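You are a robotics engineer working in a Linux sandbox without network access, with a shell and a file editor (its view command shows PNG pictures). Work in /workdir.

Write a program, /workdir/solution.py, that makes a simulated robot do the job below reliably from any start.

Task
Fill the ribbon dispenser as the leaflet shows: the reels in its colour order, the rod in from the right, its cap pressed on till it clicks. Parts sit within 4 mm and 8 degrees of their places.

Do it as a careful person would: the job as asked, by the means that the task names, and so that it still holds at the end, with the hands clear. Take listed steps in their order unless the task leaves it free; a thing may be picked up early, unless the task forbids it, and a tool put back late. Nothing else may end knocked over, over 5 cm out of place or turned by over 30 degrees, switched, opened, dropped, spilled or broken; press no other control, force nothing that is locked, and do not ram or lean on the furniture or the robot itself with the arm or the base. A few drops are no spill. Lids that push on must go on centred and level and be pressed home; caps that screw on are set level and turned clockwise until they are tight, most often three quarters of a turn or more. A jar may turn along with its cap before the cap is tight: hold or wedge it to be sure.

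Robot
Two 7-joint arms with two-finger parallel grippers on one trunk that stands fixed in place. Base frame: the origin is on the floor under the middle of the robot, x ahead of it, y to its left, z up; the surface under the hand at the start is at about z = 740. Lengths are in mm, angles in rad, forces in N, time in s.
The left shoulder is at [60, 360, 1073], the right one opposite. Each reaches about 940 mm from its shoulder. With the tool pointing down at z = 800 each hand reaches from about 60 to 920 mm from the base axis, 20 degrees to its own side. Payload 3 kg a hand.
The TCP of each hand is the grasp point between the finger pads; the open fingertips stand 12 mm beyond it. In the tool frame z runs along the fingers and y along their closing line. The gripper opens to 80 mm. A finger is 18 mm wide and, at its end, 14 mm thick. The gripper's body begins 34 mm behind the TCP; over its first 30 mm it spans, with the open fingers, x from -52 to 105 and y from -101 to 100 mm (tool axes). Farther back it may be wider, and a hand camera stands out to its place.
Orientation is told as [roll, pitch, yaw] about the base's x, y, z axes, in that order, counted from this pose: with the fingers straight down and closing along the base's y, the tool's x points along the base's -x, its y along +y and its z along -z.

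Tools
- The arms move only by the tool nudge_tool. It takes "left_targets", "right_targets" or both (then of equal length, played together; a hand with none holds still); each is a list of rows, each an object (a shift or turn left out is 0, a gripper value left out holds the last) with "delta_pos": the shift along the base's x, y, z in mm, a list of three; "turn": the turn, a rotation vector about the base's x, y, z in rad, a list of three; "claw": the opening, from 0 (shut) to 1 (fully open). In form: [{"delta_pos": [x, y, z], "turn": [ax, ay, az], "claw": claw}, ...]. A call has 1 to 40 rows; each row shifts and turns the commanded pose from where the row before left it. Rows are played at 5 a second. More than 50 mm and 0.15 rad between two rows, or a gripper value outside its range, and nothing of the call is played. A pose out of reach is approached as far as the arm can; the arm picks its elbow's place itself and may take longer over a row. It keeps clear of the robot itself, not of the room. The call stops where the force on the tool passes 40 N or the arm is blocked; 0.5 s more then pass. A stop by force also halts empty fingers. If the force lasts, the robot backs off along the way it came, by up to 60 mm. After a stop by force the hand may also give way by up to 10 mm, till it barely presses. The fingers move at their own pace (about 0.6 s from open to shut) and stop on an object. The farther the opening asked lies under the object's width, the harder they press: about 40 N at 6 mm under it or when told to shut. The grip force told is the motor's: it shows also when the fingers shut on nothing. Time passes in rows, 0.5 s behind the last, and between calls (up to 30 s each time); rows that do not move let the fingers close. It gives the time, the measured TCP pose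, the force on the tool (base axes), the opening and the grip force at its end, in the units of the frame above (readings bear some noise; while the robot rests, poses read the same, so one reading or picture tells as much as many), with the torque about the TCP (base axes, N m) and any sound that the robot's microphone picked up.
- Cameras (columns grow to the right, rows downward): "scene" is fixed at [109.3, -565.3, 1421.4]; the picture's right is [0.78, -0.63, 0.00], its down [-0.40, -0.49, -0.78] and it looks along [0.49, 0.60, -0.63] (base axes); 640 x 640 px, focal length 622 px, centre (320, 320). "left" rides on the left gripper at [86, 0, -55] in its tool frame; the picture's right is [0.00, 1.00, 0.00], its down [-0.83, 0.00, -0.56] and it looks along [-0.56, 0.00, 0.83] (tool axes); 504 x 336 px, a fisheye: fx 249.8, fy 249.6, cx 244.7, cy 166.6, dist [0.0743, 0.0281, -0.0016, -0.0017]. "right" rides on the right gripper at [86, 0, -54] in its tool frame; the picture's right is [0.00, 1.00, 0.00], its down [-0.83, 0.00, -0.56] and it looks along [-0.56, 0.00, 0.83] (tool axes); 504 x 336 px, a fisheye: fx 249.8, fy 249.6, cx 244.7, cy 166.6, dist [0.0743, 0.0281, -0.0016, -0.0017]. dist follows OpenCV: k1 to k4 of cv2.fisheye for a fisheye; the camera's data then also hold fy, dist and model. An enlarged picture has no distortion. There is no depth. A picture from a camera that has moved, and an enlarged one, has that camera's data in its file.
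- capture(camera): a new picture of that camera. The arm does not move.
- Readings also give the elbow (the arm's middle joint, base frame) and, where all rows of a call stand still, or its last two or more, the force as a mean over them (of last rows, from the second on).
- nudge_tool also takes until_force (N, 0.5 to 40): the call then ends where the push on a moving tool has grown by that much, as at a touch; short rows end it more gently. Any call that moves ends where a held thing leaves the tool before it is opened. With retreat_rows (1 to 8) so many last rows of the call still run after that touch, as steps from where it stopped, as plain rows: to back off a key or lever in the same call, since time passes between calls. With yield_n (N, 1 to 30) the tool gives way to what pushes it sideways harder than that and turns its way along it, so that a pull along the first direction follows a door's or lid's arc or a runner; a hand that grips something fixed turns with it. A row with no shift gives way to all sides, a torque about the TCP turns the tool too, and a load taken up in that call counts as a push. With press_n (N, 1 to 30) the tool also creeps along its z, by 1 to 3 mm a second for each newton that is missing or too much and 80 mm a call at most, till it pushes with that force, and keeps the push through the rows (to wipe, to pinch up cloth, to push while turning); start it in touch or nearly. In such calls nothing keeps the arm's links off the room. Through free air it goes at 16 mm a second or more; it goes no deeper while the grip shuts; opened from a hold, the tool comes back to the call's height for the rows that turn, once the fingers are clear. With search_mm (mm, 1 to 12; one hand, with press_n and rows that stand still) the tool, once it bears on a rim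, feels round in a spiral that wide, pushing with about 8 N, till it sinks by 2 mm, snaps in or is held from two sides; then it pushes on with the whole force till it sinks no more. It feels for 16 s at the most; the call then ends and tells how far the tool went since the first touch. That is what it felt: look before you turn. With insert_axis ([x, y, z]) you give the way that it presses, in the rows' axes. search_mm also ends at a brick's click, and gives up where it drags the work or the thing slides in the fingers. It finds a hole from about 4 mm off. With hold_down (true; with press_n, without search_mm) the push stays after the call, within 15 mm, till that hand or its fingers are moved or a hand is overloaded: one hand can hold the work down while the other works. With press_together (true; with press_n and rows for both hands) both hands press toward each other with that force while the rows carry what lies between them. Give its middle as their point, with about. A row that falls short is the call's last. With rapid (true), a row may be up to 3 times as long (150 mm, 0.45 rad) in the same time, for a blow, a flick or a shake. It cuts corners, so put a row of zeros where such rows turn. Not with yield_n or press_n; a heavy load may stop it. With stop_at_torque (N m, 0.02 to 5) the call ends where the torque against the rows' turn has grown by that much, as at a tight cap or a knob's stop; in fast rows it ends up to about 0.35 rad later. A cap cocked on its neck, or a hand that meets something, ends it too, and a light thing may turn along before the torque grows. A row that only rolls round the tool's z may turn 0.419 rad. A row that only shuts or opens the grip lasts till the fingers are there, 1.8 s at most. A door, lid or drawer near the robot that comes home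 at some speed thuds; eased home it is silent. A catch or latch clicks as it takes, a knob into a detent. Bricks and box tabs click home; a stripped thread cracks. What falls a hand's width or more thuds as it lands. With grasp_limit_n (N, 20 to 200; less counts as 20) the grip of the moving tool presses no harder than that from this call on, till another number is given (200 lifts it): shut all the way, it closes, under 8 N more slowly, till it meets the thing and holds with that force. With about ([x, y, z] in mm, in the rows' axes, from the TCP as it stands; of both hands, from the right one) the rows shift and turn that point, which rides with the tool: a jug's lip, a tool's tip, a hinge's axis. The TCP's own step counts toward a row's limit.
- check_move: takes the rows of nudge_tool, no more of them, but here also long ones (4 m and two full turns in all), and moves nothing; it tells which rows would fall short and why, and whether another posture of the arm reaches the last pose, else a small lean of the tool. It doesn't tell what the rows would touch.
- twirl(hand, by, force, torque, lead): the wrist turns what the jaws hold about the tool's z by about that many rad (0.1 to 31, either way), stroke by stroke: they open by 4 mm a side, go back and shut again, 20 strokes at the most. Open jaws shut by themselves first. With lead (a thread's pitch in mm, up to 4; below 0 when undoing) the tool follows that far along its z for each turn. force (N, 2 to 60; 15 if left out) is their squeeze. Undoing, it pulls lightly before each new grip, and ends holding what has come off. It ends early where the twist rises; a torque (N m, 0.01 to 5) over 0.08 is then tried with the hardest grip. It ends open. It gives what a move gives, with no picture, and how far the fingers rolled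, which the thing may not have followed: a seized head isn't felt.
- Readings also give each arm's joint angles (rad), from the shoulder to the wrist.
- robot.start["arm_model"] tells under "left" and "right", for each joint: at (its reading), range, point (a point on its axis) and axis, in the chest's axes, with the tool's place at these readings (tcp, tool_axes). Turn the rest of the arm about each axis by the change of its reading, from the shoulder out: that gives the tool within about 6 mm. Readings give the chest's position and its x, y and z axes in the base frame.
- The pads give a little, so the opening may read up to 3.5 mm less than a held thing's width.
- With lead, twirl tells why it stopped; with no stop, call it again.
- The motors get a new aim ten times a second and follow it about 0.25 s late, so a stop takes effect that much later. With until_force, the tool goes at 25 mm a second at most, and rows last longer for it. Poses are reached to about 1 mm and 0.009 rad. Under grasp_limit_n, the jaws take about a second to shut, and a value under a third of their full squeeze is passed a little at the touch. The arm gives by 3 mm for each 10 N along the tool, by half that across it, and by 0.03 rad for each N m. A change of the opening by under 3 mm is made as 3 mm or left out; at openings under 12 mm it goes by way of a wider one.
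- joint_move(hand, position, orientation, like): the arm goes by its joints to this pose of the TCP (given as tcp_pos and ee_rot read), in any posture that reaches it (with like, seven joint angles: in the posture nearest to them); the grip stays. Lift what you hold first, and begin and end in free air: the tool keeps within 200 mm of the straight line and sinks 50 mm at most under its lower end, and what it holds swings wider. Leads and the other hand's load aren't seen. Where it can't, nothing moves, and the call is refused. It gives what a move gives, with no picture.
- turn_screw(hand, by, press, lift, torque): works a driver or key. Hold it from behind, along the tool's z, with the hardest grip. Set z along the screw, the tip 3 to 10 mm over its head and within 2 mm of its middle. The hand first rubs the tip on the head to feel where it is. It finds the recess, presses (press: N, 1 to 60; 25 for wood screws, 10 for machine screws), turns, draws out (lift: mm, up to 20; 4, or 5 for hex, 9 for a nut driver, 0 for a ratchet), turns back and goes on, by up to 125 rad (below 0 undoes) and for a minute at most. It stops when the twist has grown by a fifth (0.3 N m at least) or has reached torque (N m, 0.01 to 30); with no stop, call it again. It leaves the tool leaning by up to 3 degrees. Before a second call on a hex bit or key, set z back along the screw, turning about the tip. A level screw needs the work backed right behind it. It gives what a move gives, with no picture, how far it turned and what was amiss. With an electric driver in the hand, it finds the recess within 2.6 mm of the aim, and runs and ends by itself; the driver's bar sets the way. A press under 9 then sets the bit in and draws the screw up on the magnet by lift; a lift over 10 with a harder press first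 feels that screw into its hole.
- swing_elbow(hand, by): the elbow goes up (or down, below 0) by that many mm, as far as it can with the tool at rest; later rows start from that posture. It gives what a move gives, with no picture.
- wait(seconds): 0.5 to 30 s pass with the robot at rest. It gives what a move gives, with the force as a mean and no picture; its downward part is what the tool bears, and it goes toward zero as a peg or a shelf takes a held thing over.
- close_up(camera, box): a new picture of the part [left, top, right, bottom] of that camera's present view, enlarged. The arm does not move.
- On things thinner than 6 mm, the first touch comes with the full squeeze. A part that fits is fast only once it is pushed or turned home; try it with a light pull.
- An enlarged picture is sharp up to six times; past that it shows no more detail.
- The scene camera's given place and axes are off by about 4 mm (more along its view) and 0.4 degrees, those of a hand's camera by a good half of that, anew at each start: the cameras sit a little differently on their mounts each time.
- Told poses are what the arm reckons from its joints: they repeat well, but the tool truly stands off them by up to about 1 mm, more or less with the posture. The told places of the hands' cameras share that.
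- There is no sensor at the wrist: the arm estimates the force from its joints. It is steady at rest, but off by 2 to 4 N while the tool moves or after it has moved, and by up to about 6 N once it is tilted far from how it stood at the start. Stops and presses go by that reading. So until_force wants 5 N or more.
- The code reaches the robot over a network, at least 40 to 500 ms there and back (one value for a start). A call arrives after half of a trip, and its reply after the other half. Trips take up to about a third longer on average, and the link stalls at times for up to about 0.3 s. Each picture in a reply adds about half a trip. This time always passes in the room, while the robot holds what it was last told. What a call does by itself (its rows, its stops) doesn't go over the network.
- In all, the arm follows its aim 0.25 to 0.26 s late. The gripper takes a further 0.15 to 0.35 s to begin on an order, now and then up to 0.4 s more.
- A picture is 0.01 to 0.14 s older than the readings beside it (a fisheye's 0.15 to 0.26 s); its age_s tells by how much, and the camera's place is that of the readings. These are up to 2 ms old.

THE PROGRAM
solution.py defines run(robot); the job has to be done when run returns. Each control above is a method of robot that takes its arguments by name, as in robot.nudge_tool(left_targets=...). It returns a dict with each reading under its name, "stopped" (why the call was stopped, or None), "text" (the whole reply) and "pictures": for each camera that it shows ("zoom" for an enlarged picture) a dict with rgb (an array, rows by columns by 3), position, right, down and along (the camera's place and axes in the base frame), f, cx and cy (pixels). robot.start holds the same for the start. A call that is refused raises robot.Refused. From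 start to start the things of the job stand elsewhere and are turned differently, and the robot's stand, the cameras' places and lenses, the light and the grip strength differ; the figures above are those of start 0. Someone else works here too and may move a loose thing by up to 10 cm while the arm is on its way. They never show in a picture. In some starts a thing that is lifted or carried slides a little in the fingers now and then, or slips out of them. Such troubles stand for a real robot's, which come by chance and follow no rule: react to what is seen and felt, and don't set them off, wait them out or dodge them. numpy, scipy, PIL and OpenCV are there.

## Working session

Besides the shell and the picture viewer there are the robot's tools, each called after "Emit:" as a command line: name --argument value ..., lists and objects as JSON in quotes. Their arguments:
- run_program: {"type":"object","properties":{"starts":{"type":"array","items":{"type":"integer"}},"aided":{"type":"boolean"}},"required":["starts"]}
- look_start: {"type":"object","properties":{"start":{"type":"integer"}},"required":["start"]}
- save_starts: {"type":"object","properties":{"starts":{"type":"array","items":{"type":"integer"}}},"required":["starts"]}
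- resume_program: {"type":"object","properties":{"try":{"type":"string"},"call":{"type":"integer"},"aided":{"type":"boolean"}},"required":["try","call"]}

Start 0 reads:
t: 0.0
left_tcp_pos: [471.3, 269.8, 1058.7]
left_ee_rot: [0.0, 0.0, 0.002]
left_contact_force: [0.0, 0.0, 0.0]
left_moment: [0.0, 0.0, 0.0]
left_finger_gap: 80.0
left_grasp_force: 0.0
left_joint angles: [0.084, -0.372, 0.126, 2.492, 0.052, 1.019, 0.175]
left_elbow: [21.4, 353.1, 1397.0]
right_tcp_pos: [618.3, -172.1, 1084.8]
right_ee_rot: [0.0, 0.0, 0.0]
right_contact_force: [0.0, 0.0, 0.0]
right_moment: [0.0, 0.0, 0.0]
right_finger_gap: 80.0
right_grasp_force: 0.0
right_joint angles: [0.234, 0.113, 0.094, 1.89, -0.012, 1.138, 0.332]
right_elbow: [172.0, -325.0, 1378.0]
chest position: [0.3, 0.1, 1073.1]
chest axes: [[1.0, 0.0004, 0.0], [-0.0004, 1.0, 0.0], [0.0, 0.0, 1.0]]
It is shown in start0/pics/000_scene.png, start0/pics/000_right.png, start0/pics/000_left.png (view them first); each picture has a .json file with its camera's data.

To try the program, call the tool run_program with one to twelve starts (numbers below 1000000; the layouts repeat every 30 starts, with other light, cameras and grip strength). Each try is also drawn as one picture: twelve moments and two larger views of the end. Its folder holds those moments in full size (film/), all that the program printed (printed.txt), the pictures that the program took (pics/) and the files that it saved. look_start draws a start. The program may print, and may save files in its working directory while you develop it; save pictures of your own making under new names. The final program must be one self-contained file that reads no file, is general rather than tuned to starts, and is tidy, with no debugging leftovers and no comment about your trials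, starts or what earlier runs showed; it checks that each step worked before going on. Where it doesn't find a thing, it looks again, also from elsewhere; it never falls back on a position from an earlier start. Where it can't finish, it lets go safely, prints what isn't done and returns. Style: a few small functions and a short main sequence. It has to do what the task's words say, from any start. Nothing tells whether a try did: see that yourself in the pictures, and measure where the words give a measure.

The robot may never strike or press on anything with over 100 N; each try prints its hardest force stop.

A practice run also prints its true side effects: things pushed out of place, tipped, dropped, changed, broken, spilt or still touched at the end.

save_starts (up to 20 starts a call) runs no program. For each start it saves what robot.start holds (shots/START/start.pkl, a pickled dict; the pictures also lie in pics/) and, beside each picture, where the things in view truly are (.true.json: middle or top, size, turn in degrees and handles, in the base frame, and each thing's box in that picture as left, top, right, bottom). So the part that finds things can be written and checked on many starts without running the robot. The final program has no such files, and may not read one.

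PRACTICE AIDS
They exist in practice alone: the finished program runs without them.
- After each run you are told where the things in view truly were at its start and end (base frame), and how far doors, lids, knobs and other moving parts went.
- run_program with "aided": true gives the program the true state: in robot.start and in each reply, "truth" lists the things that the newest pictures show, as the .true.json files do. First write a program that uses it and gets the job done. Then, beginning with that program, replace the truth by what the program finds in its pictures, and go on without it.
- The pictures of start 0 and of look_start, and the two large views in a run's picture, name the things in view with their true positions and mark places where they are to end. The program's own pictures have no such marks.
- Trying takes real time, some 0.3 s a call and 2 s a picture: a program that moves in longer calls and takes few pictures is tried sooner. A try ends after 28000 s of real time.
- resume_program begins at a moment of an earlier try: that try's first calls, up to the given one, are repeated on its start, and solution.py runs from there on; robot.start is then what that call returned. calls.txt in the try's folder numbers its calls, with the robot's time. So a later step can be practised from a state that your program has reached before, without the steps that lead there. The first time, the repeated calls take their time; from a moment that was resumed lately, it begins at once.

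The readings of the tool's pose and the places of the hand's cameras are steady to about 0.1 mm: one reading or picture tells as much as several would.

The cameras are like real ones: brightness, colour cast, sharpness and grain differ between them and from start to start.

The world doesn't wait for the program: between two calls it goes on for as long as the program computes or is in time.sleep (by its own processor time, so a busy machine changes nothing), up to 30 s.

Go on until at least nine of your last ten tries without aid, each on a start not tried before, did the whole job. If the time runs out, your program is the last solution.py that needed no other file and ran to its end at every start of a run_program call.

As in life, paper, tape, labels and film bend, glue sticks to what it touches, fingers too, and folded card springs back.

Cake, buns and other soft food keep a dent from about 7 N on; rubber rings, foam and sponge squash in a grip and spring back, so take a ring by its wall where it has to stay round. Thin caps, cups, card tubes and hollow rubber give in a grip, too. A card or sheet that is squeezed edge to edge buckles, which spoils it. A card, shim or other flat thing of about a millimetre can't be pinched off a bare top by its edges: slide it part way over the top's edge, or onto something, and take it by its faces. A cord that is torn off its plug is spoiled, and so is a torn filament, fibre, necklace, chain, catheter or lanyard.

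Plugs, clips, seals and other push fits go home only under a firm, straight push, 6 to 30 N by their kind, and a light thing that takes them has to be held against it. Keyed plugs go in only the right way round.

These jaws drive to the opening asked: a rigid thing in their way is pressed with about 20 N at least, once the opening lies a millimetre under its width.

```bash
cd /workdir; ls -laR . | head -50; cat start0/pics/*.json; nproc; free -g; python3 -V
```

```text
.:
total 16
drwxr-xr-x  4 agent agent 4096 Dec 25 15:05 .
drwxr-xr-x 22 root  root  4096 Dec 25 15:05 ..
drwxr-xr-x  2 agent agent 4096 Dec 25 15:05 pics
drwxr-xr-x  3 agent agent 4096 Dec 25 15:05 start0

./pics:
total 8
drwxr-xr-x 2 agent agent 4096 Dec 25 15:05 .
drwxr-xr-x 4 agent agent 4096 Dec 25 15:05 ..

./start0:
total 12
drwxr-xr-x 3 agent agent 4096 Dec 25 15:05 .
drwxr-xr-x 4 agent agent 4096 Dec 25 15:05 ..
drwxr-xr-x 2 agent agent 4096 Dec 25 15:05 pics

./start0/pics:
total 1116
drwxr-xr-x 2 agent agent   4096 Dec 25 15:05 .
drwxr-xr-x 3 agent agent   4096 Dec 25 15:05 ..
-rw-r--r-- 1 agent agent    271 Jan  1  1970 000_left.json
-rw-r--r-- 1 agent agent 283741 Jan  1  1970 000_left.png
-rw-r--r-- 1 agent agent    270 Jan  1  1970 000_right.json
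-rw-r--r-- 1 agent agent 216004 Jan  1  1970 000_right.png
-rw-r--r-- 1 agent agent    195 Jan  1  1970 000_scene.json
-rw-r--r-- 1 agent agent 615048 Jan  1  1970 000_scene.png
{"position": [385.6, 270.2, 1114.7], "right": [-0.0031, 1.0, -0.0009], "down": [0.8268, 0.0031, 0.5625], "along": [0.5625, 0.0009, -0.8268], "f": 249.8, "cx": 244.7, "cy": 166.6, "fy": 249.6, "dist": [0.0743, 0.0281, -0.0016, -0.0017], "model": "fisheye", "age_s": 0.226}{"position": [532.9, -172.0, 1139.2], "right": [-0.0012, 1.0, -0.0008], "down": [0.8262, 0.0014, 0.5635], "along": [0.5635, -0.0, -0.8262], "f": 249.8, "cx": 244.7, "cy": 166.6, "fy": 249.6, "dist": [0.0743, 0.0281, -0.0016, -0.0017], "model": "fisheye", "age_s": 0.219}{"position": [109.3, -565.3, 1421.4], "right": [0.7755, -0.6313, 0.0], "down": [-0.397, -0.4877, -0.7775], "along": [0.4908, 0.603, -0.6289], "f": 622.2, "cx": 320.0, "cy": 320.0, "age_s": 0.054}2
               total        used        free      shared  buff/cache   available
Mem:               3           0           3           0           0           3
Swap:              0           0           0
Python 3.13.15
```

View /workdir/start0/pics/000_scene.png

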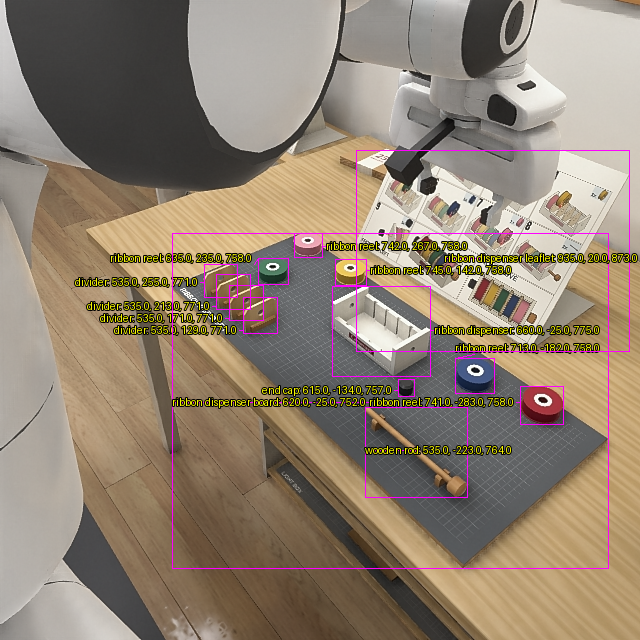

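View /workdir/start0/pics/000_right.png

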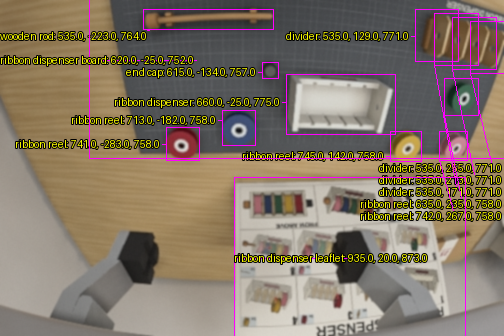

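View /workdir/start0/pics/000_left.png

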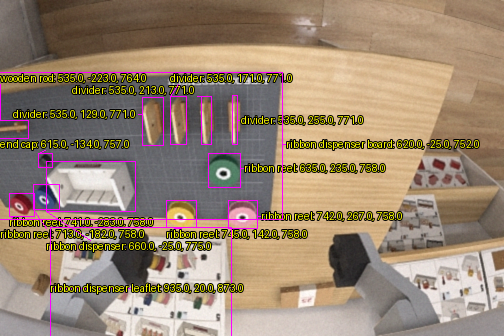

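Emit:
save_starts --starts '[0,1,2,3,4,5,6,7,8,9,10,11,12,13,14,15,16,17,18,19]'

```text
shots/0: start.pkl, pics/000_scene.true.json, pics/000_right.true.json, pics/000_left.true.json
shots/1: start.pkl, pics/000_scene.true.json, pics/000_right.true.json, pics/000_left.true.json
shots/2: start.pkl, pics/000_scene.true.json, pics/000_right.true.json, pics/000_left.true.json
shots/3: start.pkl, pics/000_scene.true.json, pics/000_right.true.json, pics/000_left.true.json
shots/4: start.pkl, pics/000_scene.true.json, pics/000_right.true.json, pics/000_left.true.json
shots/5: start.pkl, pics/000_scene.true.json, pics/000_right.true.json, pics/000_left.true.json
shots/6: start.pkl, pics/000_scene.true.json, pics/000_right.true.json, pics/000_left.true.json
shots/7: start.pkl, pics/000_scene.true.json, pics/000_right.true.json, pics/000_left.true.json
shots/8: start.pkl, pics/000_scene.true.json, pics/000_right.true.json, pics/000_left.true.json
shots/9: start.pkl, pics/000_scene.true.json, pics/000_right.true.json, pics/000_left.true.json
shots/10: start.pkl, pics/000_scene.true.json, pics/000_right.true.json, pics/000_left.true.json
shots/11: start.pkl, pics/000_scene.true.json, pics/000_right.true.json, pics/000_left.true.json
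shots/12: start.pkl, pics/000_scene.true.json, pics/000_right.true.json, pics/000_left.true.json
shots/13: start.pkl, pics/000_scene.true.json, pics/000_right.true.json, pics/000_left.true.json
shots/14: start.pkl, pics/000_scene.true.json, pics/000_right.true.json, pics/000_left.true.json
shots/15: start.pkl, pics/000_scene.true.json, pics/000_right.true.json, pics/000_left.true.json
shots/16: start.pkl, pics/000_scene.true.json, pics/000_right.true.json, pics/000_left.true.json
shots/17: start.pkl, pics/000_scene.true.json, pics/000_right.true.json, pics/000_left.true.json
shots/18: start.pkl, pics/000_scene.true.json, pics/000_right.true.json, pics/000_left.true.json
shots/19: start.pkl, pics/000_scene.true.json, pics/000_right.true.json, pics/000_left.true.json
```

Emit:
look_start --start 1

```text
t: 0.0
left_tcp_pos: [418.8, 447.9, 1002.3]
left_ee_rot: [-0.002, 0.0, 0.002]
left_contact_force: [0.0, 0.0, 0.0]
left_moment: [0.0, 0.0, 0.0]
left_finger_gap: 80.0
left_grasp_force: 0.0
left_joint angles: [-0.267, -0.457, 0.028, 2.726, 0.017, 0.873, -0.253]
left_elbow: [-3.0, 341.0, 1393.1]
right_tcp_pos: [610.0, 5.2, 1085.3]
right_ee_rot: [0.0, 0.0, 0.0]
right_contact_force: [0.0, 0.0, 0.0]
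right_moment: [0.0, 0.0, 0.0]
right_finger_gap: 80.0
right_grasp_force: 0.0
right_joint angles: [0.508, 0.34, 0.091, 1.574, -0.033, 1.229, 0.606]
right_elbow: [216.0, -264.0, 1344.0]
chest position: [-0.2, -0.1, 1072.9]
chest axes: [[1.0, 0.0004, 0.0], [-0.0004, 1.0, 0.0], [0.0, 0.0, 1.0]]
pictures: runs/002_start1/pics/000_scene.png, runs/002_start1/pics/000_right.png, runs/002_start1/pics/000_left.png
```

```bash
cd /workdir; cat shots/0/pics/000_scene.true.json; echo; python3 -c "
import pickle
d=pickle.load(open('shots/0/start.pkl','rb'))
for k,v in d.items():
    if k=='pictures':
        for c,p in v.items(): print(c,{a:(b if a!='rgb' else b.shape) for a,b in p.items()})
    else: print(k,v)
"
```

```text
{"time_s": 0.0, "things": [{"name": "divider", "centre": [535.0, 255.0, 771.0], "size": [4.0, 64.0, 47.0], "yaw": -90.0, "tilt": 0, "foot_top_z": [748.0, 795.0], "box": [204, 264, 237, 297]}, {"name": "divider", "centre": [535.0, 213.0, 771.0], "size": [4.0, 64.0, 47.0], "yaw": -90.0, "tilt": 0, "foot_top_z": [748.0, 795.0], "box": [216, 274, 250, 309]}, {"name": "divider", "centre": [535.0, 171.0, 771.0], "size": [4.0, 64.0, 47.0], "yaw": -90.0, "tilt": 0, "foot_top_z": [748.0, 795.0], "box": [229, 285, 263, 320]}, {"name": "divider", "centre": [535.0, 129.0, 771.0], "size": [4.0, 64.0, 47.0], "yaw": -90.0, "tilt": 0, "foot_top_z": [748.0, 795.0], "box": [243, 297, 277, 333]}, {"name": "ribbon reel", "centre": [741.0, -283.0, 758.0], "size": [56.0, 56.0, 20.0], "yaw": 152.0, "tilt": 0, "foot_top_z": [748.0, 768.0], "box": [520, 386, 563, 424]}, {"name": "ribbon reel", "centre": [745.0, 142.0, 758.0], "size": [56.0, 56.0, 20.0], "yaw": 136.0, "tilt": 0, "foot_top_z": [748.0, 768.0], "box": [335, 259, 366, 285]}, {"name": "ribbon reel", "centre": [635.0, 235.0, 758.0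], "size": [56.0, 56.0, 20.0], "yaw": -90.0, "tilt": 0, "foot_top_z": [748.0, 768.0], "box": [258, 258, 288, 284]}, {"name": "ribbon reel", "centre": [713.0, -182.0, 758.0], "size": [56.0, 56.0, 20.0], "yaw": -3.0, "tilt": 0, "foot_top_z": [748.0, 768.0], "box": [455, 358, 494, 393]}, {"name": "ribbon reel", "centre": [742.0, 267.0, 758.0], "size": [56.0, 56.0, 20.0], "yaw": -56.0, "tilt": 0, "foot_top_z": [748.0, 768.0], "box": [294, 233, 322, 257]}, {"name": "wooden rod", "centre": [535.0, -223.0, 764.0], "size": [22.0, 22.0, 180.0], "yaw": -85.0, "tilt": 90, "foot_top_z": [753.0, 775.0], "box": [365, 407, 467, 497]}, {"name": "end cap", "centre": [615.0, -134.0, 757.0], "size": [22.0, 22.0, 18.0], "yaw": 65.0, "tilt": 0, "foot_top_z": [748.0, 766.0], "box": [398, 379, 414, 396]}, {"name": "ribbon dispenser", "centre": [660.0, -25.0, 775.0], "size": [150.0, 74.0, 54.0], "yaw": -90.0, "tilt": 0, "foot_top_z": [748.0, 802.0], "box": [332, 286, 430, 376]}, {"name": "ribbon dispenser board", "centre": [620.0, -25.0, 752.0], "size": [700.0, 300.0, 25.0], "yaw": -90.0, "tilt": 0, "foot_top_z": [740.0, 765.0], "box": [172, 233, 608, 568]}, {"name": "ribbon dispenser leaflet", "centre": [935.0, 20.0, 873.0], "size": [420.0, 193.0, 265.0], "yaw": -89.0, "tilt": 0, "foot_top_z": [740.0, 1005.0], "box": [356, 150, 629, 351]}]}
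stopped None
text t: 0.0
left_tcp_pos: [471.3, 269.8, 1058.7]
left_ee_rot: [0.0, 0.0, 0.002]
left_contact_force: [0.0, 0.0, 0.0]
left_moment: [0.0, 0.0, 0.0]
left_finger_gap: 80.0
left_grasp_force: 0.0
left_joint angles: [0.084, -0.372, 0.126, 2.492, 0.052, 1.019, 0.175]
left_elbow: [21.4, 353.1, 1397.0]
right_tcp_pos: [618.3, -172.1, 1084.8]
right_ee_rot: [0.0, 0.0, 0.0]
right_contact_force: [0.0, 0.0, 0.0]
right_moment: [0.0, 0.0, 0.0]
right_finger_gap: 80.0
right_grasp_force: 0.0
right_joint angles: [0.234, 0.113, 0.094, 1.89, -0.012, 1.138, 0.332]
right_elbow: [172.0, -325.0, 1378.0]
chest position: [0.3, 0.1, 1073.1]
chest axes: [[1.0, 0.0004, 0.0], [-0.0004, 1.0, 0.0], [0.0, 0.0, 1.0]]
t 0.0
left_tcp_pos [471.3, 269.8, 1058.7]
left_ee_rot [0.0, 0.0, 0.002]
left_contact_force [0.0, 0.0, 0.0]
left_moment [0.0, 0.0, 0.0]
left_finger_gap 80.0
left_grasp_force 0.0
left_joint angles [0.084, -0.372, 0.126, 2.492, 0.052, 1.019, 0.175]
left_elbow [21.4, 353.1, 1397.0]
right_tcp_pos [618.3, -172.1, 1084.8]
right_ee_rot [0.0, 0.0, 0.0]
right_contact_force [0.0, 0.0, 0.0]
right_moment [0.0, 0.0, 0.0]
right_finger_gap 80.0
right_grasp_force 0.0
right_joint angles [0.234, 0.113, 0.094, 1.89, -0.012, 1.138, 0.332]
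right_elbow [172.0, -325.0, 1378.0]
chest position [0.3, 0.1, 1073.1]
chest axes [[1.0, 0.0004, 0.0], [-0.0004, 1.0, 0.0], [0.0, 0.0, 1.0]]
scene {'position': array([ 109.3, -565.3, 1421.4]), 'right': array([ 0.7755, -0.6313,  0.    ]), 'down': array([-0.397 , -0.4877, -0.7775]), 'along': array([ 0.4908,  0.603 , -0.6289]), 'f': 622.2, 'cx': 320.0, 'cy': 320.0, 'age_s': 0.054, 'rgb': (640, 640, 3)}
right {'position': array([ 532.9, -172. , 1139.2]), 'right': array([-1.2e-03,  1.0e+00, -8.0e-04]), 'down': array([0.8262, 0.0014, 0.5635]), 'along': array([ 0.5635, -0.    , -0.8262]), 'f': 249.8, 'cx': 244.7, 'cy': 166.6, 'fy': 249.6, 'dist': array([ 0.0743,  0.0281, -0.0016, -0.0017]), 'model': 'fisheye', 'age_s': 0.219, 'rgb': (336, 504, 3)}
left {'position': array([ 385.6,  270.2, 1114.7]), 'right': array([-3.1e-03,  1.0e+00, -9.0e-04]), 'down': array([0.8268, 0.0031, 0.5625]), 'along': array([ 0.5625,  0.0009, -0.8268]), 'f': 249.8, 'cx': 244.7, 'cy': 166.6, 'fy': 249.6, 'dist': array([ 0.0743,  0.0281, -0.0016, -0.0017]), 'model': 'fisheye', 'age_s': 0.226, 'rgb': (336, 504, 3)}
arm_model {'left': {'at': [0.08412, -0.37106, 0.12549, 2.49216, 0.05288, 1.01892, 0.17523], 'range': [[-2.86234, 2.86234], [-1.72788, 1.72788], [-2.86234, 2.86234], [0.10472, 3.03687], [-2.86234, 2.86234], [-0.57596, 3.12414], [-3.64774, 2.07694]], 'point': [[60.0, 360.0, 0.0], [60.0, 360.0, 0.0], [-54.2, 369.6, 294.5], [21.0, 352.9, 324.2], [384.8, 284.8, 192.8], [384.8, 284.8, 192.8], [471.4, 269.6, 85.8]], 'axis': [[0.0, 0.0, -1.0], [0.0841, 0.9965, 0.0], [0.3613, -0.0305, -0.932], [0.1997, 0.9788, 0.0454], [-0.8385, 0.1467, 0.5247], [0.1726, 0.985, 0.0004], [0.0004, -0.0005, 1.0]], 'slides': [False, False, False, False, False, False, False], 'tcp': [471.4, 269.7, -14.2], 'tool_axes': [[-1.0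, -0.0018, 0.0004], [-0.0018, 1.0, 0.0005], [-0.0004, 0.0005, -1.0]]}, 'right': {'at': [0.2344, 0.11345, 0.09372, 1.88984, -0.01169, 1.1383, 0.33231], 'range': [[-2.86234, 2.86234], [-1.72788, 1.72788], [-2.86234, 2.86234], [0.10472, 3.03687], [-2.86234, 2.86234], [-0.57596, 3.12414], [-3.64774, 2.07694]], 'point': [[60.0, -360.0, 0.0], [60.0, -360.0, 0.0], [94.8, -351.7, 314.0], [172.4, -325.2, 304.7], [534.9, -201.0, 218.8], [534.9, -201.0, 218.8], [618.2, -172.3, 111.9]], 'axis': [[0.0, 0.0, 1.0], [-0.2323, 0.9726, 0.0], [0.11, 0.0263, 0.9936], [-0.3218, 0.9468, 0.0106], [0.8584, 0.2964, -0.4186], [-0.3264, 0.9452, 0.0], [0.0005, 0.0002, -1.0]], 'slides': [False, False, False, False, False, False, False], 'tcp': [618.2, -172.3, 11.9], 'tool_axes': [[-1.0, -0.0002, -0.0005], [-0.0002, 1.0, 0.0002], [0.0005, 0.0002, -1.0]]}}
```

View /workdir/runs/002_start1/pics/000_scene.png

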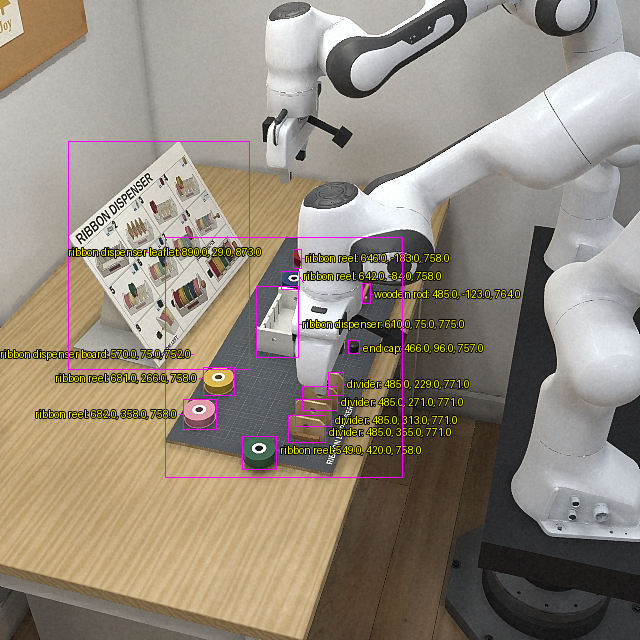

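Emit:
save_starts --starts '[20,21,22,23,24,25,26,27,28,29]'

```text
shots/20: start.pkl, pics/000_scene.true.json, pics/000_right.true.json, pics/000_left.true.json
shots/21: start.pkl, pics/000_scene.true.json, pics/000_right.true.json, pics/000_left.true.json
shots/22: start.pkl, pics/000_scene.true.json, pics/000_right.true.json, pics/000_left.true.json
shots/23: start.pkl, pics/000_scene.true.json, pics/000_right.true.json, pics/000_left.true.json
shots/24: start.pkl, pics/000_scene.true.json, pics/000_right.true.json, pics/000_left.true.json
shots/25: start.pkl, pics/000_scene.true.json, pics/000_right.true.json, pics/000_left.true.json
shots/26: start.pkl, pics/000_scene.true.json, pics/000_right.true.json, pics/000_left.true.json
shots/27: start.pkl, pics/000_scene.true.json, pics/000_right.true.json, pics/000_left.true.json
shots/28: start.pkl, pics/000_scene.true.json, pics/000_right.true.json, pics/000_left.true.json
shots/29: start.pkl, pics/000_scene.true.json, pics/000_right.true.json, pics/000_left.true.json
```

```bash
cd /workdir; cat > lay.py <<'E'
import json,pickle,numpy as np
for s in range(30):
    T={}
    for c in ['scene','left','right']:
        for t in json.load(open(f'shots/{s}/pics/000_{c}.true.json'))['things']:
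            T[(t['name'],tuple(t['centre']))]=t
    d=pickle.load(open(f'shots/{s}/start.pkl','rb'))
    print('==',s,'scene',d['pictures']['scene']['position'],'L',d['left_tcp_pos'],'R',d['right_tcp_pos'],d['chest position'])
    for n in ['ribbon dispenser board','ribbon dispenser','ribbon dispenser leaflet','wooden rod','end cap','divider','ribbon reel']:
        print('  ',n[-9:],' '.join('(%d,%d,%d|%d)'%(*t['centre'],t['yaw']) for k,t in T.items() if k[0]==n), set(tuple(t['size']) for k,t in T.items() if k[0]==n) if s<2 else '')
    o=[k for k in T if k[0] not in ['ribbon dispenser board','ribbon dispenser','ribbon dispenser leaflet','wooden rod','end cap','divider','ribbon reel']]
    if o: print(o)
E
python3 lay.py
```

```text
== 0 scene [ 109.3 -565.3 1421.4] L [471.3, 269.8, 1058.7] R [618.3, -172.1, 1084.8] [0.3, 0.1, 1073.1]
   ser board (620,-25,752|-90) {(700.0, 300.0, 25.0)}
   dispenser (660,-25,775|-90) {(150.0, 74.0, 54.0)}
   r leaflet (935,20,873|-89) {(420.0, 193.0, 265.0)}
   ooden rod (535,-223,764|-85) {(22.0, 22.0, 180.0)}
   end cap (615,-134,757|65) {(22.0, 22.0, 18.0)}
   divider (535,255,771|-90) (535,213,771|-90) (535,171,771|-90) (535,129,771|-90) {(4.0, 64.0, 47.0)}
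   bbon reel (741,-283,758|152) (745,142,758|136) (635,235,758|-90) (713,-182,758|-3) (742,267,758|-56) {(56.0, 56.0, 20.0)}
== 1 scene [ 162.8 1413.5 1829.3] L [418.8, 447.9, 1002.3] R [610.0, 5.2, 1085.3] [-0.2, -0.1, 1072.9]
   ser board (570,75,752|-90) {(700.0, 300.0, 25.0)}
   dispenser (610,75,775|-90) {(150.0, 74.0, 54.0)}
   r leaflet (890,29,873|-95) {(420.0, 193.0, 265.0)}
   ooden rod (485,-123,764|-87) {(22.0, 22.0, 180.0)}
   end cap (466,96,757|-112) {(22.0, 22.0, 18.0)}
   divider (485,355,771|-90) (485,313,771|-90) (485,271,771|-90) (485,229,771|-90) {(4.0, 64.0, 47.0)}
   bbon reel (646,-183,758|111) (681,266,758|-109) (549,420,758|140) (642,-84,758|57) (682,358,758|-151) {(56.0, 56.0, 20.0)}
== 2 scene [ 136.   -56.9 2091.8] L [475.2, 385.4, 1039.9] R [408.8, -37.3, 1079.9] [0.0, 0.0, 1073.0]
   ser board (620,25,752|-90) 
   dispenser (660,25,775|-90) 
   r leaflet  
   ooden rod (535,-173,764|-86) 
   end cap (598,140,757|-74) 
   divider (535,305,771|-90) (535,263,771|-90) (535,221,771|-90) (535,179,771|-90) 
   bbon reel (735,-245,758|-90) (727,281,758|73) (654,373,758|113) (699,-160,758|178) (747,369,758|18) 
== 3 scene [ 477.9  155.5 1805.6] L [554.1, 400.0, 1096.0] R [621.2, -183.3, 1088.8] [0.0, -0.0, 1073.0]
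   ser board (670,-25,752|-90) 
   dispenser (710,-25,775|-90) 
   r leaflet  
   ooden rod (585,-223,764|-86) 
   end cap (552,52,757|130) 
   divider (585,255,771|-90) (585,213,771|-90) (585,171,771|-90) (585,129,771|-90) 
   bbon reel (785,-295,758|-90) (754,155,758|103) (701,332,757|-95) (756,-187,758|-122) (815,278,758|95) 
== 4 scene [ -23.5  645.3 1267.7] L [435.0, 297.9, 1090.8] R [531.6, -99.2, 1062.3] [0.1, 0.0, 1073.0]
   ser board (520,25,752|-90) 
   dispenser (560,25,775|-90) 
   r leaflet (810,-39,873|-85) 
   ooden rod (435,-173,764|-86) 
   end cap (389,-23,757|-177) 
   divider (435,305,771|-90) (435,263,771|-90) (435,221,771|-90) (435,179,771|-90) 
   bbon reel (635,-245,758|-90) (625,195,758|-90) (535,285,758|-90) (605,-102,758|38) (625,295,758|-90) 
== 5 scene [-130.6  696.5 1282.5] L [430.6, 438.5, 1040.2] R [482.7, -50.0, 1033.9] [0.1, -0.1, 1072.9]
   ser board (470,75,752|-90) 
   dispenser (510,75,775|-90) 
   r leaflet (785,32,873|-89) 
   ooden rod (385,-123,764|-85) 
   end cap (377,7,757|145) 
   divider (385,355,771|-90) (385,313,771|-90) (385,271,771|-90) (385,229,771|-90) 
   bbon reel (585,-195,758|-90) (612,143,758|-179) (478,224,758|-121) (611,-119,758|-95) (575,345,758|-90) 
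== 6 scene [ 165.4 -652.5 1542.3] L [499.3, 200.4, 1004.3] R [553.5, -233.6, 1029.5] [-0.0, 0.0, 1073.0]
   ser board (520,-125,752|-90) 
   dispenser (560,-125,775|-90) 
   r leaflet (807,-195,873|-86) 
   ooden rod (435,-323,764|-86) 
   end cap (393,-104,757|144) 
   divider (435,155,771|-90) (435,113,771|-90) (435,71,771|-90) (435,29,771|-90) 
   bbon reel (635,-395,758|-90) (619,10,758|104) (537,48,758|163) (618,-313,758|-22) (665,199,758|-141) 
== 7 scene [ 325.3 -649.7 1547.6] L [623.0, 301.8, 1012.6] R [485.7, -215.3, 1073.8] [-0.0, 0.1, 1073.1]
   ser board (620,-125,752|-90) 
   dispenser (660,-125,775|-90) 
   r leaflet  
   ooden rod (535,-323,764|-86) 
   end cap (550,-64,757|-153) 
   divider (535,155,771|-90) (535,113,771|-90) (535,71,771|-90) (535,29,771|-90) 
   bbon reel (735,-395,758|-90) (692,34,758|25) (607,233,756|-168) (709,-263,758|37) (723,215,758|-105) 
== 8 scene [  58.8 1001.5 1275.4] L [499.4, 230.9, 1056.5] R [610.5, -233.3, 1071.0] [-0.1, -0.1, 1073.1]
   ser board (520,-125,752|-90) 
   dispenser (560,-125,775|-90) 
   r leaflet (825,-172,873|-96) 
   ooden rod (435,-323,764|-85) 
   end cap (483,-6,757|82) 
   divider (435,155,771|-90) (435,113,771|-90) (435,71,771|-90) (435,29,771|-90) 
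   bbon reel (654,-369,758|94) (643,57,758|74) (528,155,758|-25) (635,-295,758|-90) (634,187,758|82) 
== 9 scene [ 222.9   90.5 1823.1] L [518.9, 339.8, 1054.9] R [623.6, -177.2, 1005.2] [-0.1, 0.0, 1073.0]
   ser board (570,-75,752|-90) 
   dispenser (610,-75,775|-90) 
   r leaflet (891,-50,873|-101) 
   ooden rod (485,-273,764|-87) 
   end cap (501,-17,757|-80) 
   divider (485,205,771|-90) (485,163,771|-90) (485,121,771|-90) (485,79,771|-90) 
   bbon reel (830,-340,750|-66) (703,68,758|85) (570,252,758|-122) (659,-199,758|68) (732,253,756|29) 
== 10 scene [  77.3 1080.9 1551.3] L [376.4, 350.8, 1105.8] R [408.7, 41.7, 1045.3] [-0.2, 0.1, 1072.9]
   ser board (520,75,752|-90) 
   dispenser (560,75,775|-90) 
   r leaflet  
   ooden rod (435,-123,764|-87) 
   end cap (374,168,757|60) 
   divider (435,355,771|-90) (435,313,771|-90) (435,271,771|-90) (435,229,771|-90) 
   bbon reel (595,-182,758|47) (619,224,758|-69) (486,405,758|88) (647,13,758|-172) (607,422,758|92) 
== 11 scene [-168.2 1190.3 1902.9] L [348.8, 380.3, 1095.5] R [483.8, -37.2, 1020.9] [0.1, 0.1, 1073.0]
   ser board (520,75,752|-90) 
   dispenser (560,75,775|-90) 
   r leaflet (839,64,873|-88) 
   ooden rod (435,-123,764|-86) 
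   end cap (437,23,757|-91) 
   divider (435,355,771|-90) (435,313,771|-90) (435,271,771|-90) (435,229,771|-90) 
   bbon reel (612,-177,758|-13) (588,233,758|75) (554,368,758|-74) (627,-88,758|61) (642,367,758|89) 
== 12 scene [  -4.8  596.1 1426.6] L [545.1, 418.8, 1016.0] R [636.4, -115.4, 1082.6] [-0.0, 0.1, 1073.1]
   ser board (570,-25,752|-90) 
   dispenser (610,-25,775|-90) 
   r leaflet (886,21,873|-87) 
   ooden rod (485,-223,764|-85) 
   end cap (409,81,753|-137) 
   divider (485,255,771|-90) (485,213,771|-90) (485,171,771|-90) (485,129,771|-90) 
   bbon reel (685,-295,758|-90) (669,105,758|125) (649,336,756|-133) (685,-195,758|-90) (675,245,758|-90) 
== 13 scene [-119.3 1682.4 2149.3] L [435.6, 319.0, 1049.6] R [406.5, -57.4, 1099.9] [0.0, -0.2, 1072.8]
   ser board (620,25,752|-90) 
   dispenser (660,25,775|-90) 
   r leaflet  
   ooden rod (535,-173,764|-86) 
   end cap (479,60,757|27) 
   divider (535,305,771|-90) (535,263,771|-90) (535,221,771|-90) (535,179,771|-90) 
   bbon reel (735,-245,758|-90) (756,191,758|171) (635,285,758|-90) (740,-165,758|81) (739,354,758|-56) 
== 14 scene [ 376.8  955.6 1204.4] L [404.7, 400.3, 1032.1] R [532.7, -1.7, 1097.7] [0.0, 0.1, 1073.0]
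   ser board (470,75,752|-90) 
   dispenser (510,75,775|-90) 
   r leaflet (776,15,873|-97) 
   ooden rod (385,-123,764|-86) 
   end cap (364,87,757|-166) 
   divider (385,355,771|-90) (385,313,771|-90) (385,271,771|-90) (385,229,771|-90) 
   bbon reel (585,-195,758|-90) (580,228,758|8) (470,423,758|140) (557,-53,758|87) (604,419,758|-115) 
== 15 scene [  46.5  626.2 1361.3] L [553.1, 235.4, 1080.1] R [558.3, -176.6, 1016.6] [0.0, -0.1, 1073.0]
   ser board (520,-75,752|-90) 
   dispenser (560,-75,775|-90) 
   r leaflet (835,-13,873|-88) 
   ooden rod (435,-273,764|-87) 
   end cap (423,-23,757|-166) 
   divider (435,205,771|-90) (435,163,771|-90) (435,121,771|-90) (435,79,771|-90) 
   bbon reel (742,-304,750|119) (625,95,758|-90) (544,193,758|73) (597,-232,758|116) (632,248,758|-96) 
== 16 scene [ 283.2   94.5 2107.1] L [569.6, 292.3, 1069.0] R [580.3, -252.7, 1059.2] [-0.0, -0.1, 1073.0]
   ser board (670,-75,752|-90) 
   dispenser (710,-75,775|-90) 
   r leaflet  
   ooden rod (585,-273,764|-85) 
   end cap (603,-121,757|4) 
   divider (585,205,771|-90) (585,163,771|-90) (585,121,771|-90) (585,79,771|-90) 
   bbon reel (785,-345,758|-90) (802,72,758|-172) (703,203,758|151) (738,-227,758|-154) (827,207,756|38) 
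== 17 scene [ 218.3  187.7 1716.7] L [528.8, 311.8, 1099.2] R [637.2, -106.7, 1033.7] [0.0, -0.2, 1073.0]
   ser board (570,-25,752|-90) 
   dispenser (610,-25,775|-90) 
   r leaflet (863,-55,873|-86) 
   ooden rod (485,-223,764|-86) 
   end cap (475,68,757|71) 
   divider (485,255,771|-90) (485,213,771|-90) (485,171,771|-90) (485,129,771|-90) 
   bbon reel (645,-291,758|-141) (642,141,758|123) (585,235,758|-90) (654,-153,758|-75) (719,272,758|-93) 
== 18 scene [ 142.1  621.9 1523.9] L [507.6, 354.5, 1101.8] R [408.9, -36.1, 1102.0] [-0.1, -0.2, 1072.9]
   ser board (470,-25,752|-90) 
   dispenser (510,-25,775|-90) 
   r leaflet (746,-13,873|-92) 
   ooden rod (385,-223,764|-86) 
   end cap (397,92,757|119) 
   divider (385,255,771|-90) (385,213,771|-90) (385,171,771|-90) (385,129,771|-90) 
   bbon reel (572,-277,758|-84) (579,128,758|101) (485,235,758|-90) (537,-156,758|-39) (600,322,758|-28) 
== 19 scene [ 323.2  755.4 1933.8] L [404.0, 372.5, 1032.2] R [482.6, -50.9, 1002.2] [-0.0, -0.0, 1073.2]
   ser board (620,25,752|-90) 
   dispenser (660,25,775|-90) 
   r leaflet  
   ooden rod (535,-173,764|-87) 
   end cap (548,94,757|-131) 
   divider (535,305,771|-90) (535,263,771|-90) (535,221,771|-90) (535,179,771|-90) 
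   bbon reel (735,-245,758|-90) (711,232,758|-108) (595,379,757|-103) (697,-123,758|47) (706,367,758|-85) 
== 20 scene [ 228.4 -561.8 1552.7] L [596.9, 248.5, 997.7] R [533.0, -135.2, 1060.3] [0.1, -0.1, 1073.0]
   ser board (620,-75,752|-90) 
   dispenser (660,-75,775|-90) 
   r leaflet  
   ooden rod (535,-273,764|-85) 
   end cap (499,-96,757|-25) 
   divider (535,205,771|-90) (535,163,771|-90) (535,121,771|-90) (535,79,771|-90) 
   bbon reel (735,-345,758|-90) (752,93,758|127) (615,204,758|6) (731,-222,758|84) (776,211,757|93) 
== 21 scene [ 288.3  836.1 1140.5] L [579.4, 265.7, 1062.9] R [638.5, -193.4, 1030.4] [0.1, 0.2, 1072.9]
   ser board (570,-75,752|-90) 
   dispenser (610,-75,775|-90) 
   r leaflet (866,-61,873|-94) 
   ooden rod (485,-273,764|-86) 
   end cap (448,-36,757|-90) 
   divider (485,205,771|-90) (485,163,771|-90) (485,121,771|-90) (485,79,771|-90) 
   bbon reel (741,-342,755|160) (688,69,758|78) (596,284,756|-92) (639,-262,758|-117) (675,195,758|-90) 
== 22 scene [ 433.9  277.2 1765.7] L [500.2, 391.1, 1045.0] R [614.2, -128.7, 1029.3] [-0.1, 0.0, 1073.0]
   ser board (670,25,752|-90) 
   dispenser (710,25,775|-90) 
   r leaflet  
   ooden rod (585,-173,764|-87) 
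   end cap (522,38,757|129) 
   divider (585,305,771|-90) (585,263,771|-90) (585,221,771|-90) (585,179,771|-90) 
   bbon reel (753,-243,758|24) (751,189,758|167) (630,371,758|20) (770,-153,758|-57) (775,295,758|-90) 
== 23 scene [ 179.   682.  1458.5] L [551.8, 375.7, 1093.3] R [533.0, -166.4, 1065.3] [-0.0, -0.0, 1073.0]
   ser board (520,-25,752|-90) 
   dispenser (560,-25,775|-90) 
   r leaflet (830,-57,873|-94) 
   ooden rod (435,-223,764|-86) 
   end cap (408,-30,757|150) 
   divider (435,255,771|-90) (435,213,771|-90) (435,171,771|-90) (435,129,771|-90) 
   bbon reel (635,-295,758|-90) (650,119,758|-30) (535,279,758|170) (608,-168,758|145) (658,304,758|36) 
== 24 scene [ 150.1  573.7 1498.5] L [584.1, 344.6, 1061.1] R [550.2, -113.7, 1052.0] [0.1, -0.1, 1072.9]
   ser board (570,-75,752|-90) 
   dispenser (610,-75,775|-90) 
   r leaflet (863,-156,873|-91) 
   ooden rod (485,-273,764|-86) 
   end cap (455,36,757|116) 
   divider (485,205,771|-90) (485,163,771|-90) (485,121,771|-90) (485,79,771|-90) 
   bbon reel (657,-340,758|-180) (686,71,758|75) (589,227,758|67) (664,-216,758|160) (713,241,758|87) 
== 25 scene [ 192.5  -82.7 2112.5] L [527.3, 368.9, 1026.4] R [483.1, -43.4, 1031.2] [-0.1, 0.1, 1073.0]
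   ser board (670,25,752|-90) 
   dispenser (710,25,775|-90) 
   r leaflet  
   ooden rod (585,-173,764|-85) 
   end cap (543,67,757|33) 
   divider (585,305,771|-90) (585,263,771|-90) (585,221,771|-90) (585,179,771|-90) 
   bbon reel (815,-240,758|3) (775,195,758|-90) (700,329,758|-91) (810,-62,758|-83) (822,380,756|-168) 
== 26 scene [ 263.1 1167.5 1537.5] L [492.0, 384.8, 1056.1] R [580.4, -103.4, 1022.0] [0.1, 0.0, 1072.8]
   ser board (670,75,752|-90) 
   dispenser (710,75,775|-90) 
   r leaflet  
   ooden rod (585,-123,764|-87) 
   end cap (593,169,757|150) 
   divider (585,355,771|-90) (585,313,771|-90) (585,271,771|-90) (585,229,771|-90) 
   bbon reel (859,-178,750|7) (802,200,758|-163) (667,407,758|-173) (780,-57,758|101) (766,408,758|141) 
== 27 scene [ 151.3  689.  1506. ] L [527.1, 398.5, 1089.4] R [408.0, -42.2, 1077.3] [-0.1, -0.1, 1072.8]
   ser board (520,75,752|-90) 
   dispenser (560,75,775|-90) 
   r leaflet (818,201,873|-97) 
   ooden rod (435,-123,764|-86) 
   end cap (490,-32,757|53) 
   divider (435,355,771|-90) (435,313,771|-90) (435,271,771|-90) (435,229,771|-90) 
   bbon reel (685,-188,755|179) (630,207,758|47) (535,335,758|-90) (613,-90,758|-11) (622,364,758|-150) 
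== 28 scene [  10.2 -668.4 1436.6] L [476.7, 251.5, 1026.1] R [498.1, -186.1, 1006.2] [0.0, 0.1, 1073.2]
   ser board (470,-125,752|-90) 
   dispenser (510,-125,775|-90) 
   r leaflet (772,-118,873|-81) 
   ooden rod (385,-323,764|-86) 
   end cap (385,-35,757|-76) 
   divider (385,155,771|-90) (385,113,771|-90) (385,71,771|-90) (385,29,771|-90) 
   bbon reel (546,-394,758|139) (556,23,758|140) (492,200,758|136) (585,-295,758|-90) (616,168,758|28) 
== 29 scene [ 436.2  627.9 1631. ] L [435.1, 290.0, 1039.2] R [481.7, -59.5, 1014.7] [-0.0, 0.0, 1072.8]
   ser board (670,25,752|-90) 
   dispenser (710,25,775|-90) 
   r leaflet  
   ooden rod (585,-173,764|-86) 
   end cap (546,8,757|-107) 
   divider (585,305,771|-90) (585,263,771|-90) (585,221,771|-90) (585,179,771|-90) 
   bbon reel (815,-235,758|73) (754,204,758|50) (685,285,758|-90) (805,-86,758|162) (735,386,756|125) 
```

```bash
cd /workdir; cat > mont.py <<'E'
import sys
from PIL import Image
def mont(files,out,cols,scale=1):
    ims=[Image.open(f).convert('RGB') for f in files]
    w=max(i.width for i in ims);h=max(i.height for i in ims)
    w=int(w*scale);h=int(h*scale)
    M=Image.new('RGB',(w*cols,h*((len(ims)+cols-1)//cols)))
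    for k,i in enumerate(ims): M.paste(i.resize((int(i.width*scale),int(i.height*scale)),Image.LANCZOS),(k%cols*w,k//cols*h))
    M.save(out)
if __name__=='__main__':
    mont(sys.argv[4:],sys.argv[1],int(sys.argv[2]),float(sys.argv[3]))
E
ls shots/2/pics; mkdir -p v; python3 mont.py v/m.png 3 0.8 shots/{2,3,4,9,13,21}/pics/000_scene.png
cat > solution.py <<'E'
import numpy as np
from PIL import Image
def run(robot):
    def go(hand,p,rv=(0,0,0),r=robot.start):
        pass
    s=robot.start
    L=np.array(s['left_tcp_pos']);R=np.array(s['right_tcp_pos'])
    def rows(d,t=(0,0,0),n=8): return [{'delta_pos':list(map(float,np.array(d)/n)),'turn':list(map(float,np.array(t)/n))} for _ in range(n)]
    r=robot.nudge_tool(left_targets=rows(np.array([500,330,1000])-L),right_targets=rows(np.array([680,20,950])-R,(0,-0.35,0)))
    print(r['text'],r['pictures'].keys())
    for b in ([0,0,504,336],[120,20,380,200],[120,120,250,240],[240,120,370,240],[120,20,250,140],[240,20,370,140]):
        r=robot.close_up(camera='right',box=b)
        print(r['text'],{k:{a:(b if a!='rgb' else b.shape) for a,b in p.items()} for k,p in r['pictures'].items()})
    r=robot.close_up(camera='scene',box=[350,150,630,350])
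    r=robot.close_up(camera='scene',box=[320,270,440,390])
    r=robot.close_up(camera='scene',box=[190,240,300,350])
    r=robot.close_up(camera='scene',box=[350,370,480,500])
    print(r['text'],{k:{a:(b if a!='rgb' else b.shape) for a,b in p.items()} for k,p in r['pictures'].items()})
E
```

```text
000_left.json
000_left.png
000_left.true.json
000_right.json
000_right.png
000_right.true.json
000_scene.json
000_scene.png
000_scene.true.json
```

View /workdir/v/m.png

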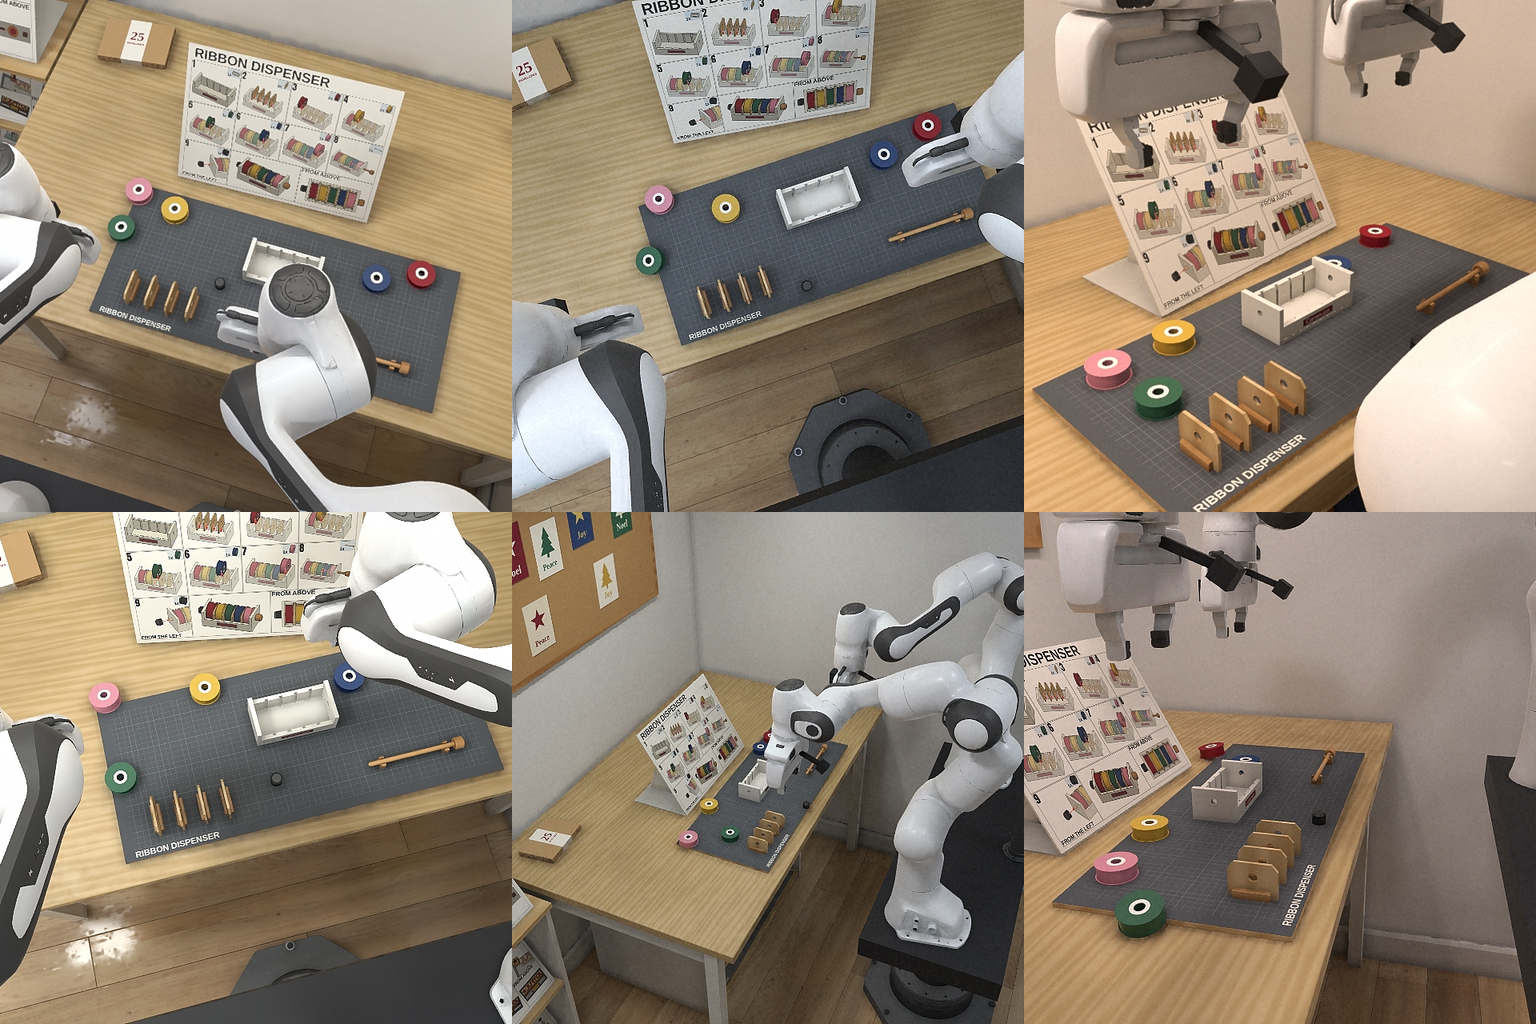

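Emit:
run_program --starts '[0]' --aided true

```text
start 0: the program ran to its end; ended at 4 s after 11 calls; force stops 0; side effects: none; picture: runs/004_start0/film.png
truly, at the start (base frame, mm): divider middle [535.0, 255.0, 771.0], turned -90.0 degrees; divider middle [535.0, 213.0, 771.0], turned -90.0 degrees; divider middle [535.0, 171.0, 771.0], turned -90.0 degrees; divider middle [535.0, 129.0, 771.0], turned -90.0 degrees; ribbon reel middle [741.0, -283.0, 758.0], turned 152.0 degrees; ribbon reel middle [745.0, 142.0, 758.0], turned 136.0 degrees; ribbon reel middle [635.0, 235.0, 758.0], turned -90.0 degrees; ribbon reel middle [713.0, -182.0, 758.0], turned -3.0 degrees; ribbon reel middle [742.0, 267.0, 758.0], turned -56.0 degrees; wooden rod middle [535.0, -223.0, 764.0], turned -85.0 degrees; end cap middle [615.0, -134.0, 757.0], turned 65.0 degrees; ribbon dispenser middle [660.0, -25.0, 775.0], turned -90.0 degrees; ribbon dispenser board middle [620.0, -25.0, 752.0], turned -90.0 degrees; ribbon dispenser leaflet middle [935.0, 20.0, 873.0], turned -89.0 degrees
truly, at the end (base frame, mm): divider middle [535.0, 255.0, 771.0], turned -90.0 degrees; divider middle [535.0, 213.0, 771.0], turned -90.0 degrees; divider middle [535.0, 171.0, 771.0], turned -90.0 degrees; divider middle [535.0, 129.0, 771.0], turned -90.0 degrees; ribbon reel middle [741.0, -283.0, 758.0], turned 152.0 degrees; ribbon reel middle [745.0, 142.0, 758.0], turned 136.0 degrees; ribbon reel middle [635.0, 235.0, 758.0], turned -90.0 degrees; ribbon reel middle [713.0, -182.0, 758.0], turned -3.0 degrees; ribbon reel middle [742.0, 267.0, 758.0], turned -56.0 degrees; wooden rod middle [535.0, -223.0, 764.0], turned -85.0 degrees; end cap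 middle [615.0, -134.0, 757.0], turned 65.0 degrees; ribbon dispenser middle [660.0, -25.0, 775.0], turned -90.0 degrees; ribbon dispenser board middle [620.0, -25.0, 752.0], turned -90.0 degrees; ribbon dispenser leaflet middle [935.0, 20.0, 873.0], turned -89.0 degrees
 0.065, 1.707, -0.374, 0.625, 0.836]
right_elbow: [261.0, -240.0, 1301.1]
left joints allow a turn about the tool's z of: [3.84, -2.094]
right joints allow a turn about the tool's z of: [1.92, -4.887]
chest position: [0.5, 0.3, 1073.1]
chest axes: [[1.0, 0.0001, -0.0001], [-0.0001, 1.0, -0.0001], [0.0001, 0.0001, 1.0]] dict_keys([])
0.64 times; it has an f, cx and cy of its own {'zoom': {'position': array([580.1,  19.3, 972.1]), 'right': array([-4.8e-03,  1.0e+00, -1.0e-04]), 'down': array([0.5834, 0.0029, 0.8121]), 'along': array([ 0.8121,  0.0039, -0.5835]), 'f': 160.1, 'cx': 239.0, 'cy': 249.9, 'age_s': 0.2, 'rgb': (504, 504, 3)}}
1.64 times; it has an f, cx and cy of its own {'zoom': {'position': array([581.2,  19.2, 972.4]), 'right': array([-4.7e-03,  1.0e+00,  6.0e-04]), 'down': array([0.5832, 0.0022, 0.8123]), 'along': array([ 0.8123,  0.0042, -0.5832]), 'f': 409.8, 'cx': 239.9, 'cy': 365.2, 'age_s': 0.207, 'rgb': (504, 504, 3)}}
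3.56 times; it has an f, cx and cy of its own {'zoom': {'position': array([581.1,  19. , 972.4]), 'right': array([-4.5e-03,  1.0e+00,  6.0e-04]), 'down': array([0.5834, 0.0021, 0.8122]), 'along': array([ 0.8122,  0.004 , -0.5834]), 'f': 888.5, 'cx': 484.7, 'cy': 198.4, 'age_s': 0.214, 'rgb': (504, 504, 3)}}
3.55 times; it has an f, cx and cy of its own {'zoom': {'position': array([581.2,  19.1, 972.3]), 'right': array([-4.5e-03,  1.0e+00,  6.0e-04]), 'down': array([0.5835, 0.0021, 0.8121]), 'along': array([ 0.8121,  0.0039, -0.5835]), 'f': 887.7, 'cx': 16.8, 'cy': 198.5, 'age_s': 0.198, 'rgb': (504, 504, 3)}}
3.31 times; it has an f, cx and cy of its own {'zoom': {'position': array([581.1,  19. , 972.3]), 'right': array([-4.4e-03,  1.0e+00,  6.0e-04]), 'down': array([0.5834, 0.0021, 0.8122]), 'along': array([ 0.8122,  0.0039, -0.5834]), 'f': 827.1, 'cx': 484.4, 'cy': 581.0, 'age_s': 0.228, 'rgb': (504, 504, 3)}}
3.31 times; it has an f, cx and cy of its own {'zoom': {'position': array([581.1,  19. , 972.3]), 'right': array([-4.5e-03,  1.0e+00,  5.0e-04]), 'down': array([0.5835, 0.0021, 0.8121]), 'along': array([ 0.8121,  0.0039, -0.5835]), 'f': 826.4, 'cx': 16.8, 'cy': 580.9, 'age_s': 0.202, 'rgb': (504, 504, 3)}}
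4.92 times; it has an f, cx and cy of its own {'zoom': {'position': array([ 109.3, -565.3, 1421.4]), 'right': array([ 0.7755, -0.6313,  0.    ]), 'down': array([-0.397 , -0.4877, -0.7775]), 'along': array([ 0.4908,  0.603 , -0.6289]), 'f': 3063.2, 'cx': -147.7, 'cy': -246.2, 'age_s': 0.072, 'rgb': (640, 640, 3)}}
```

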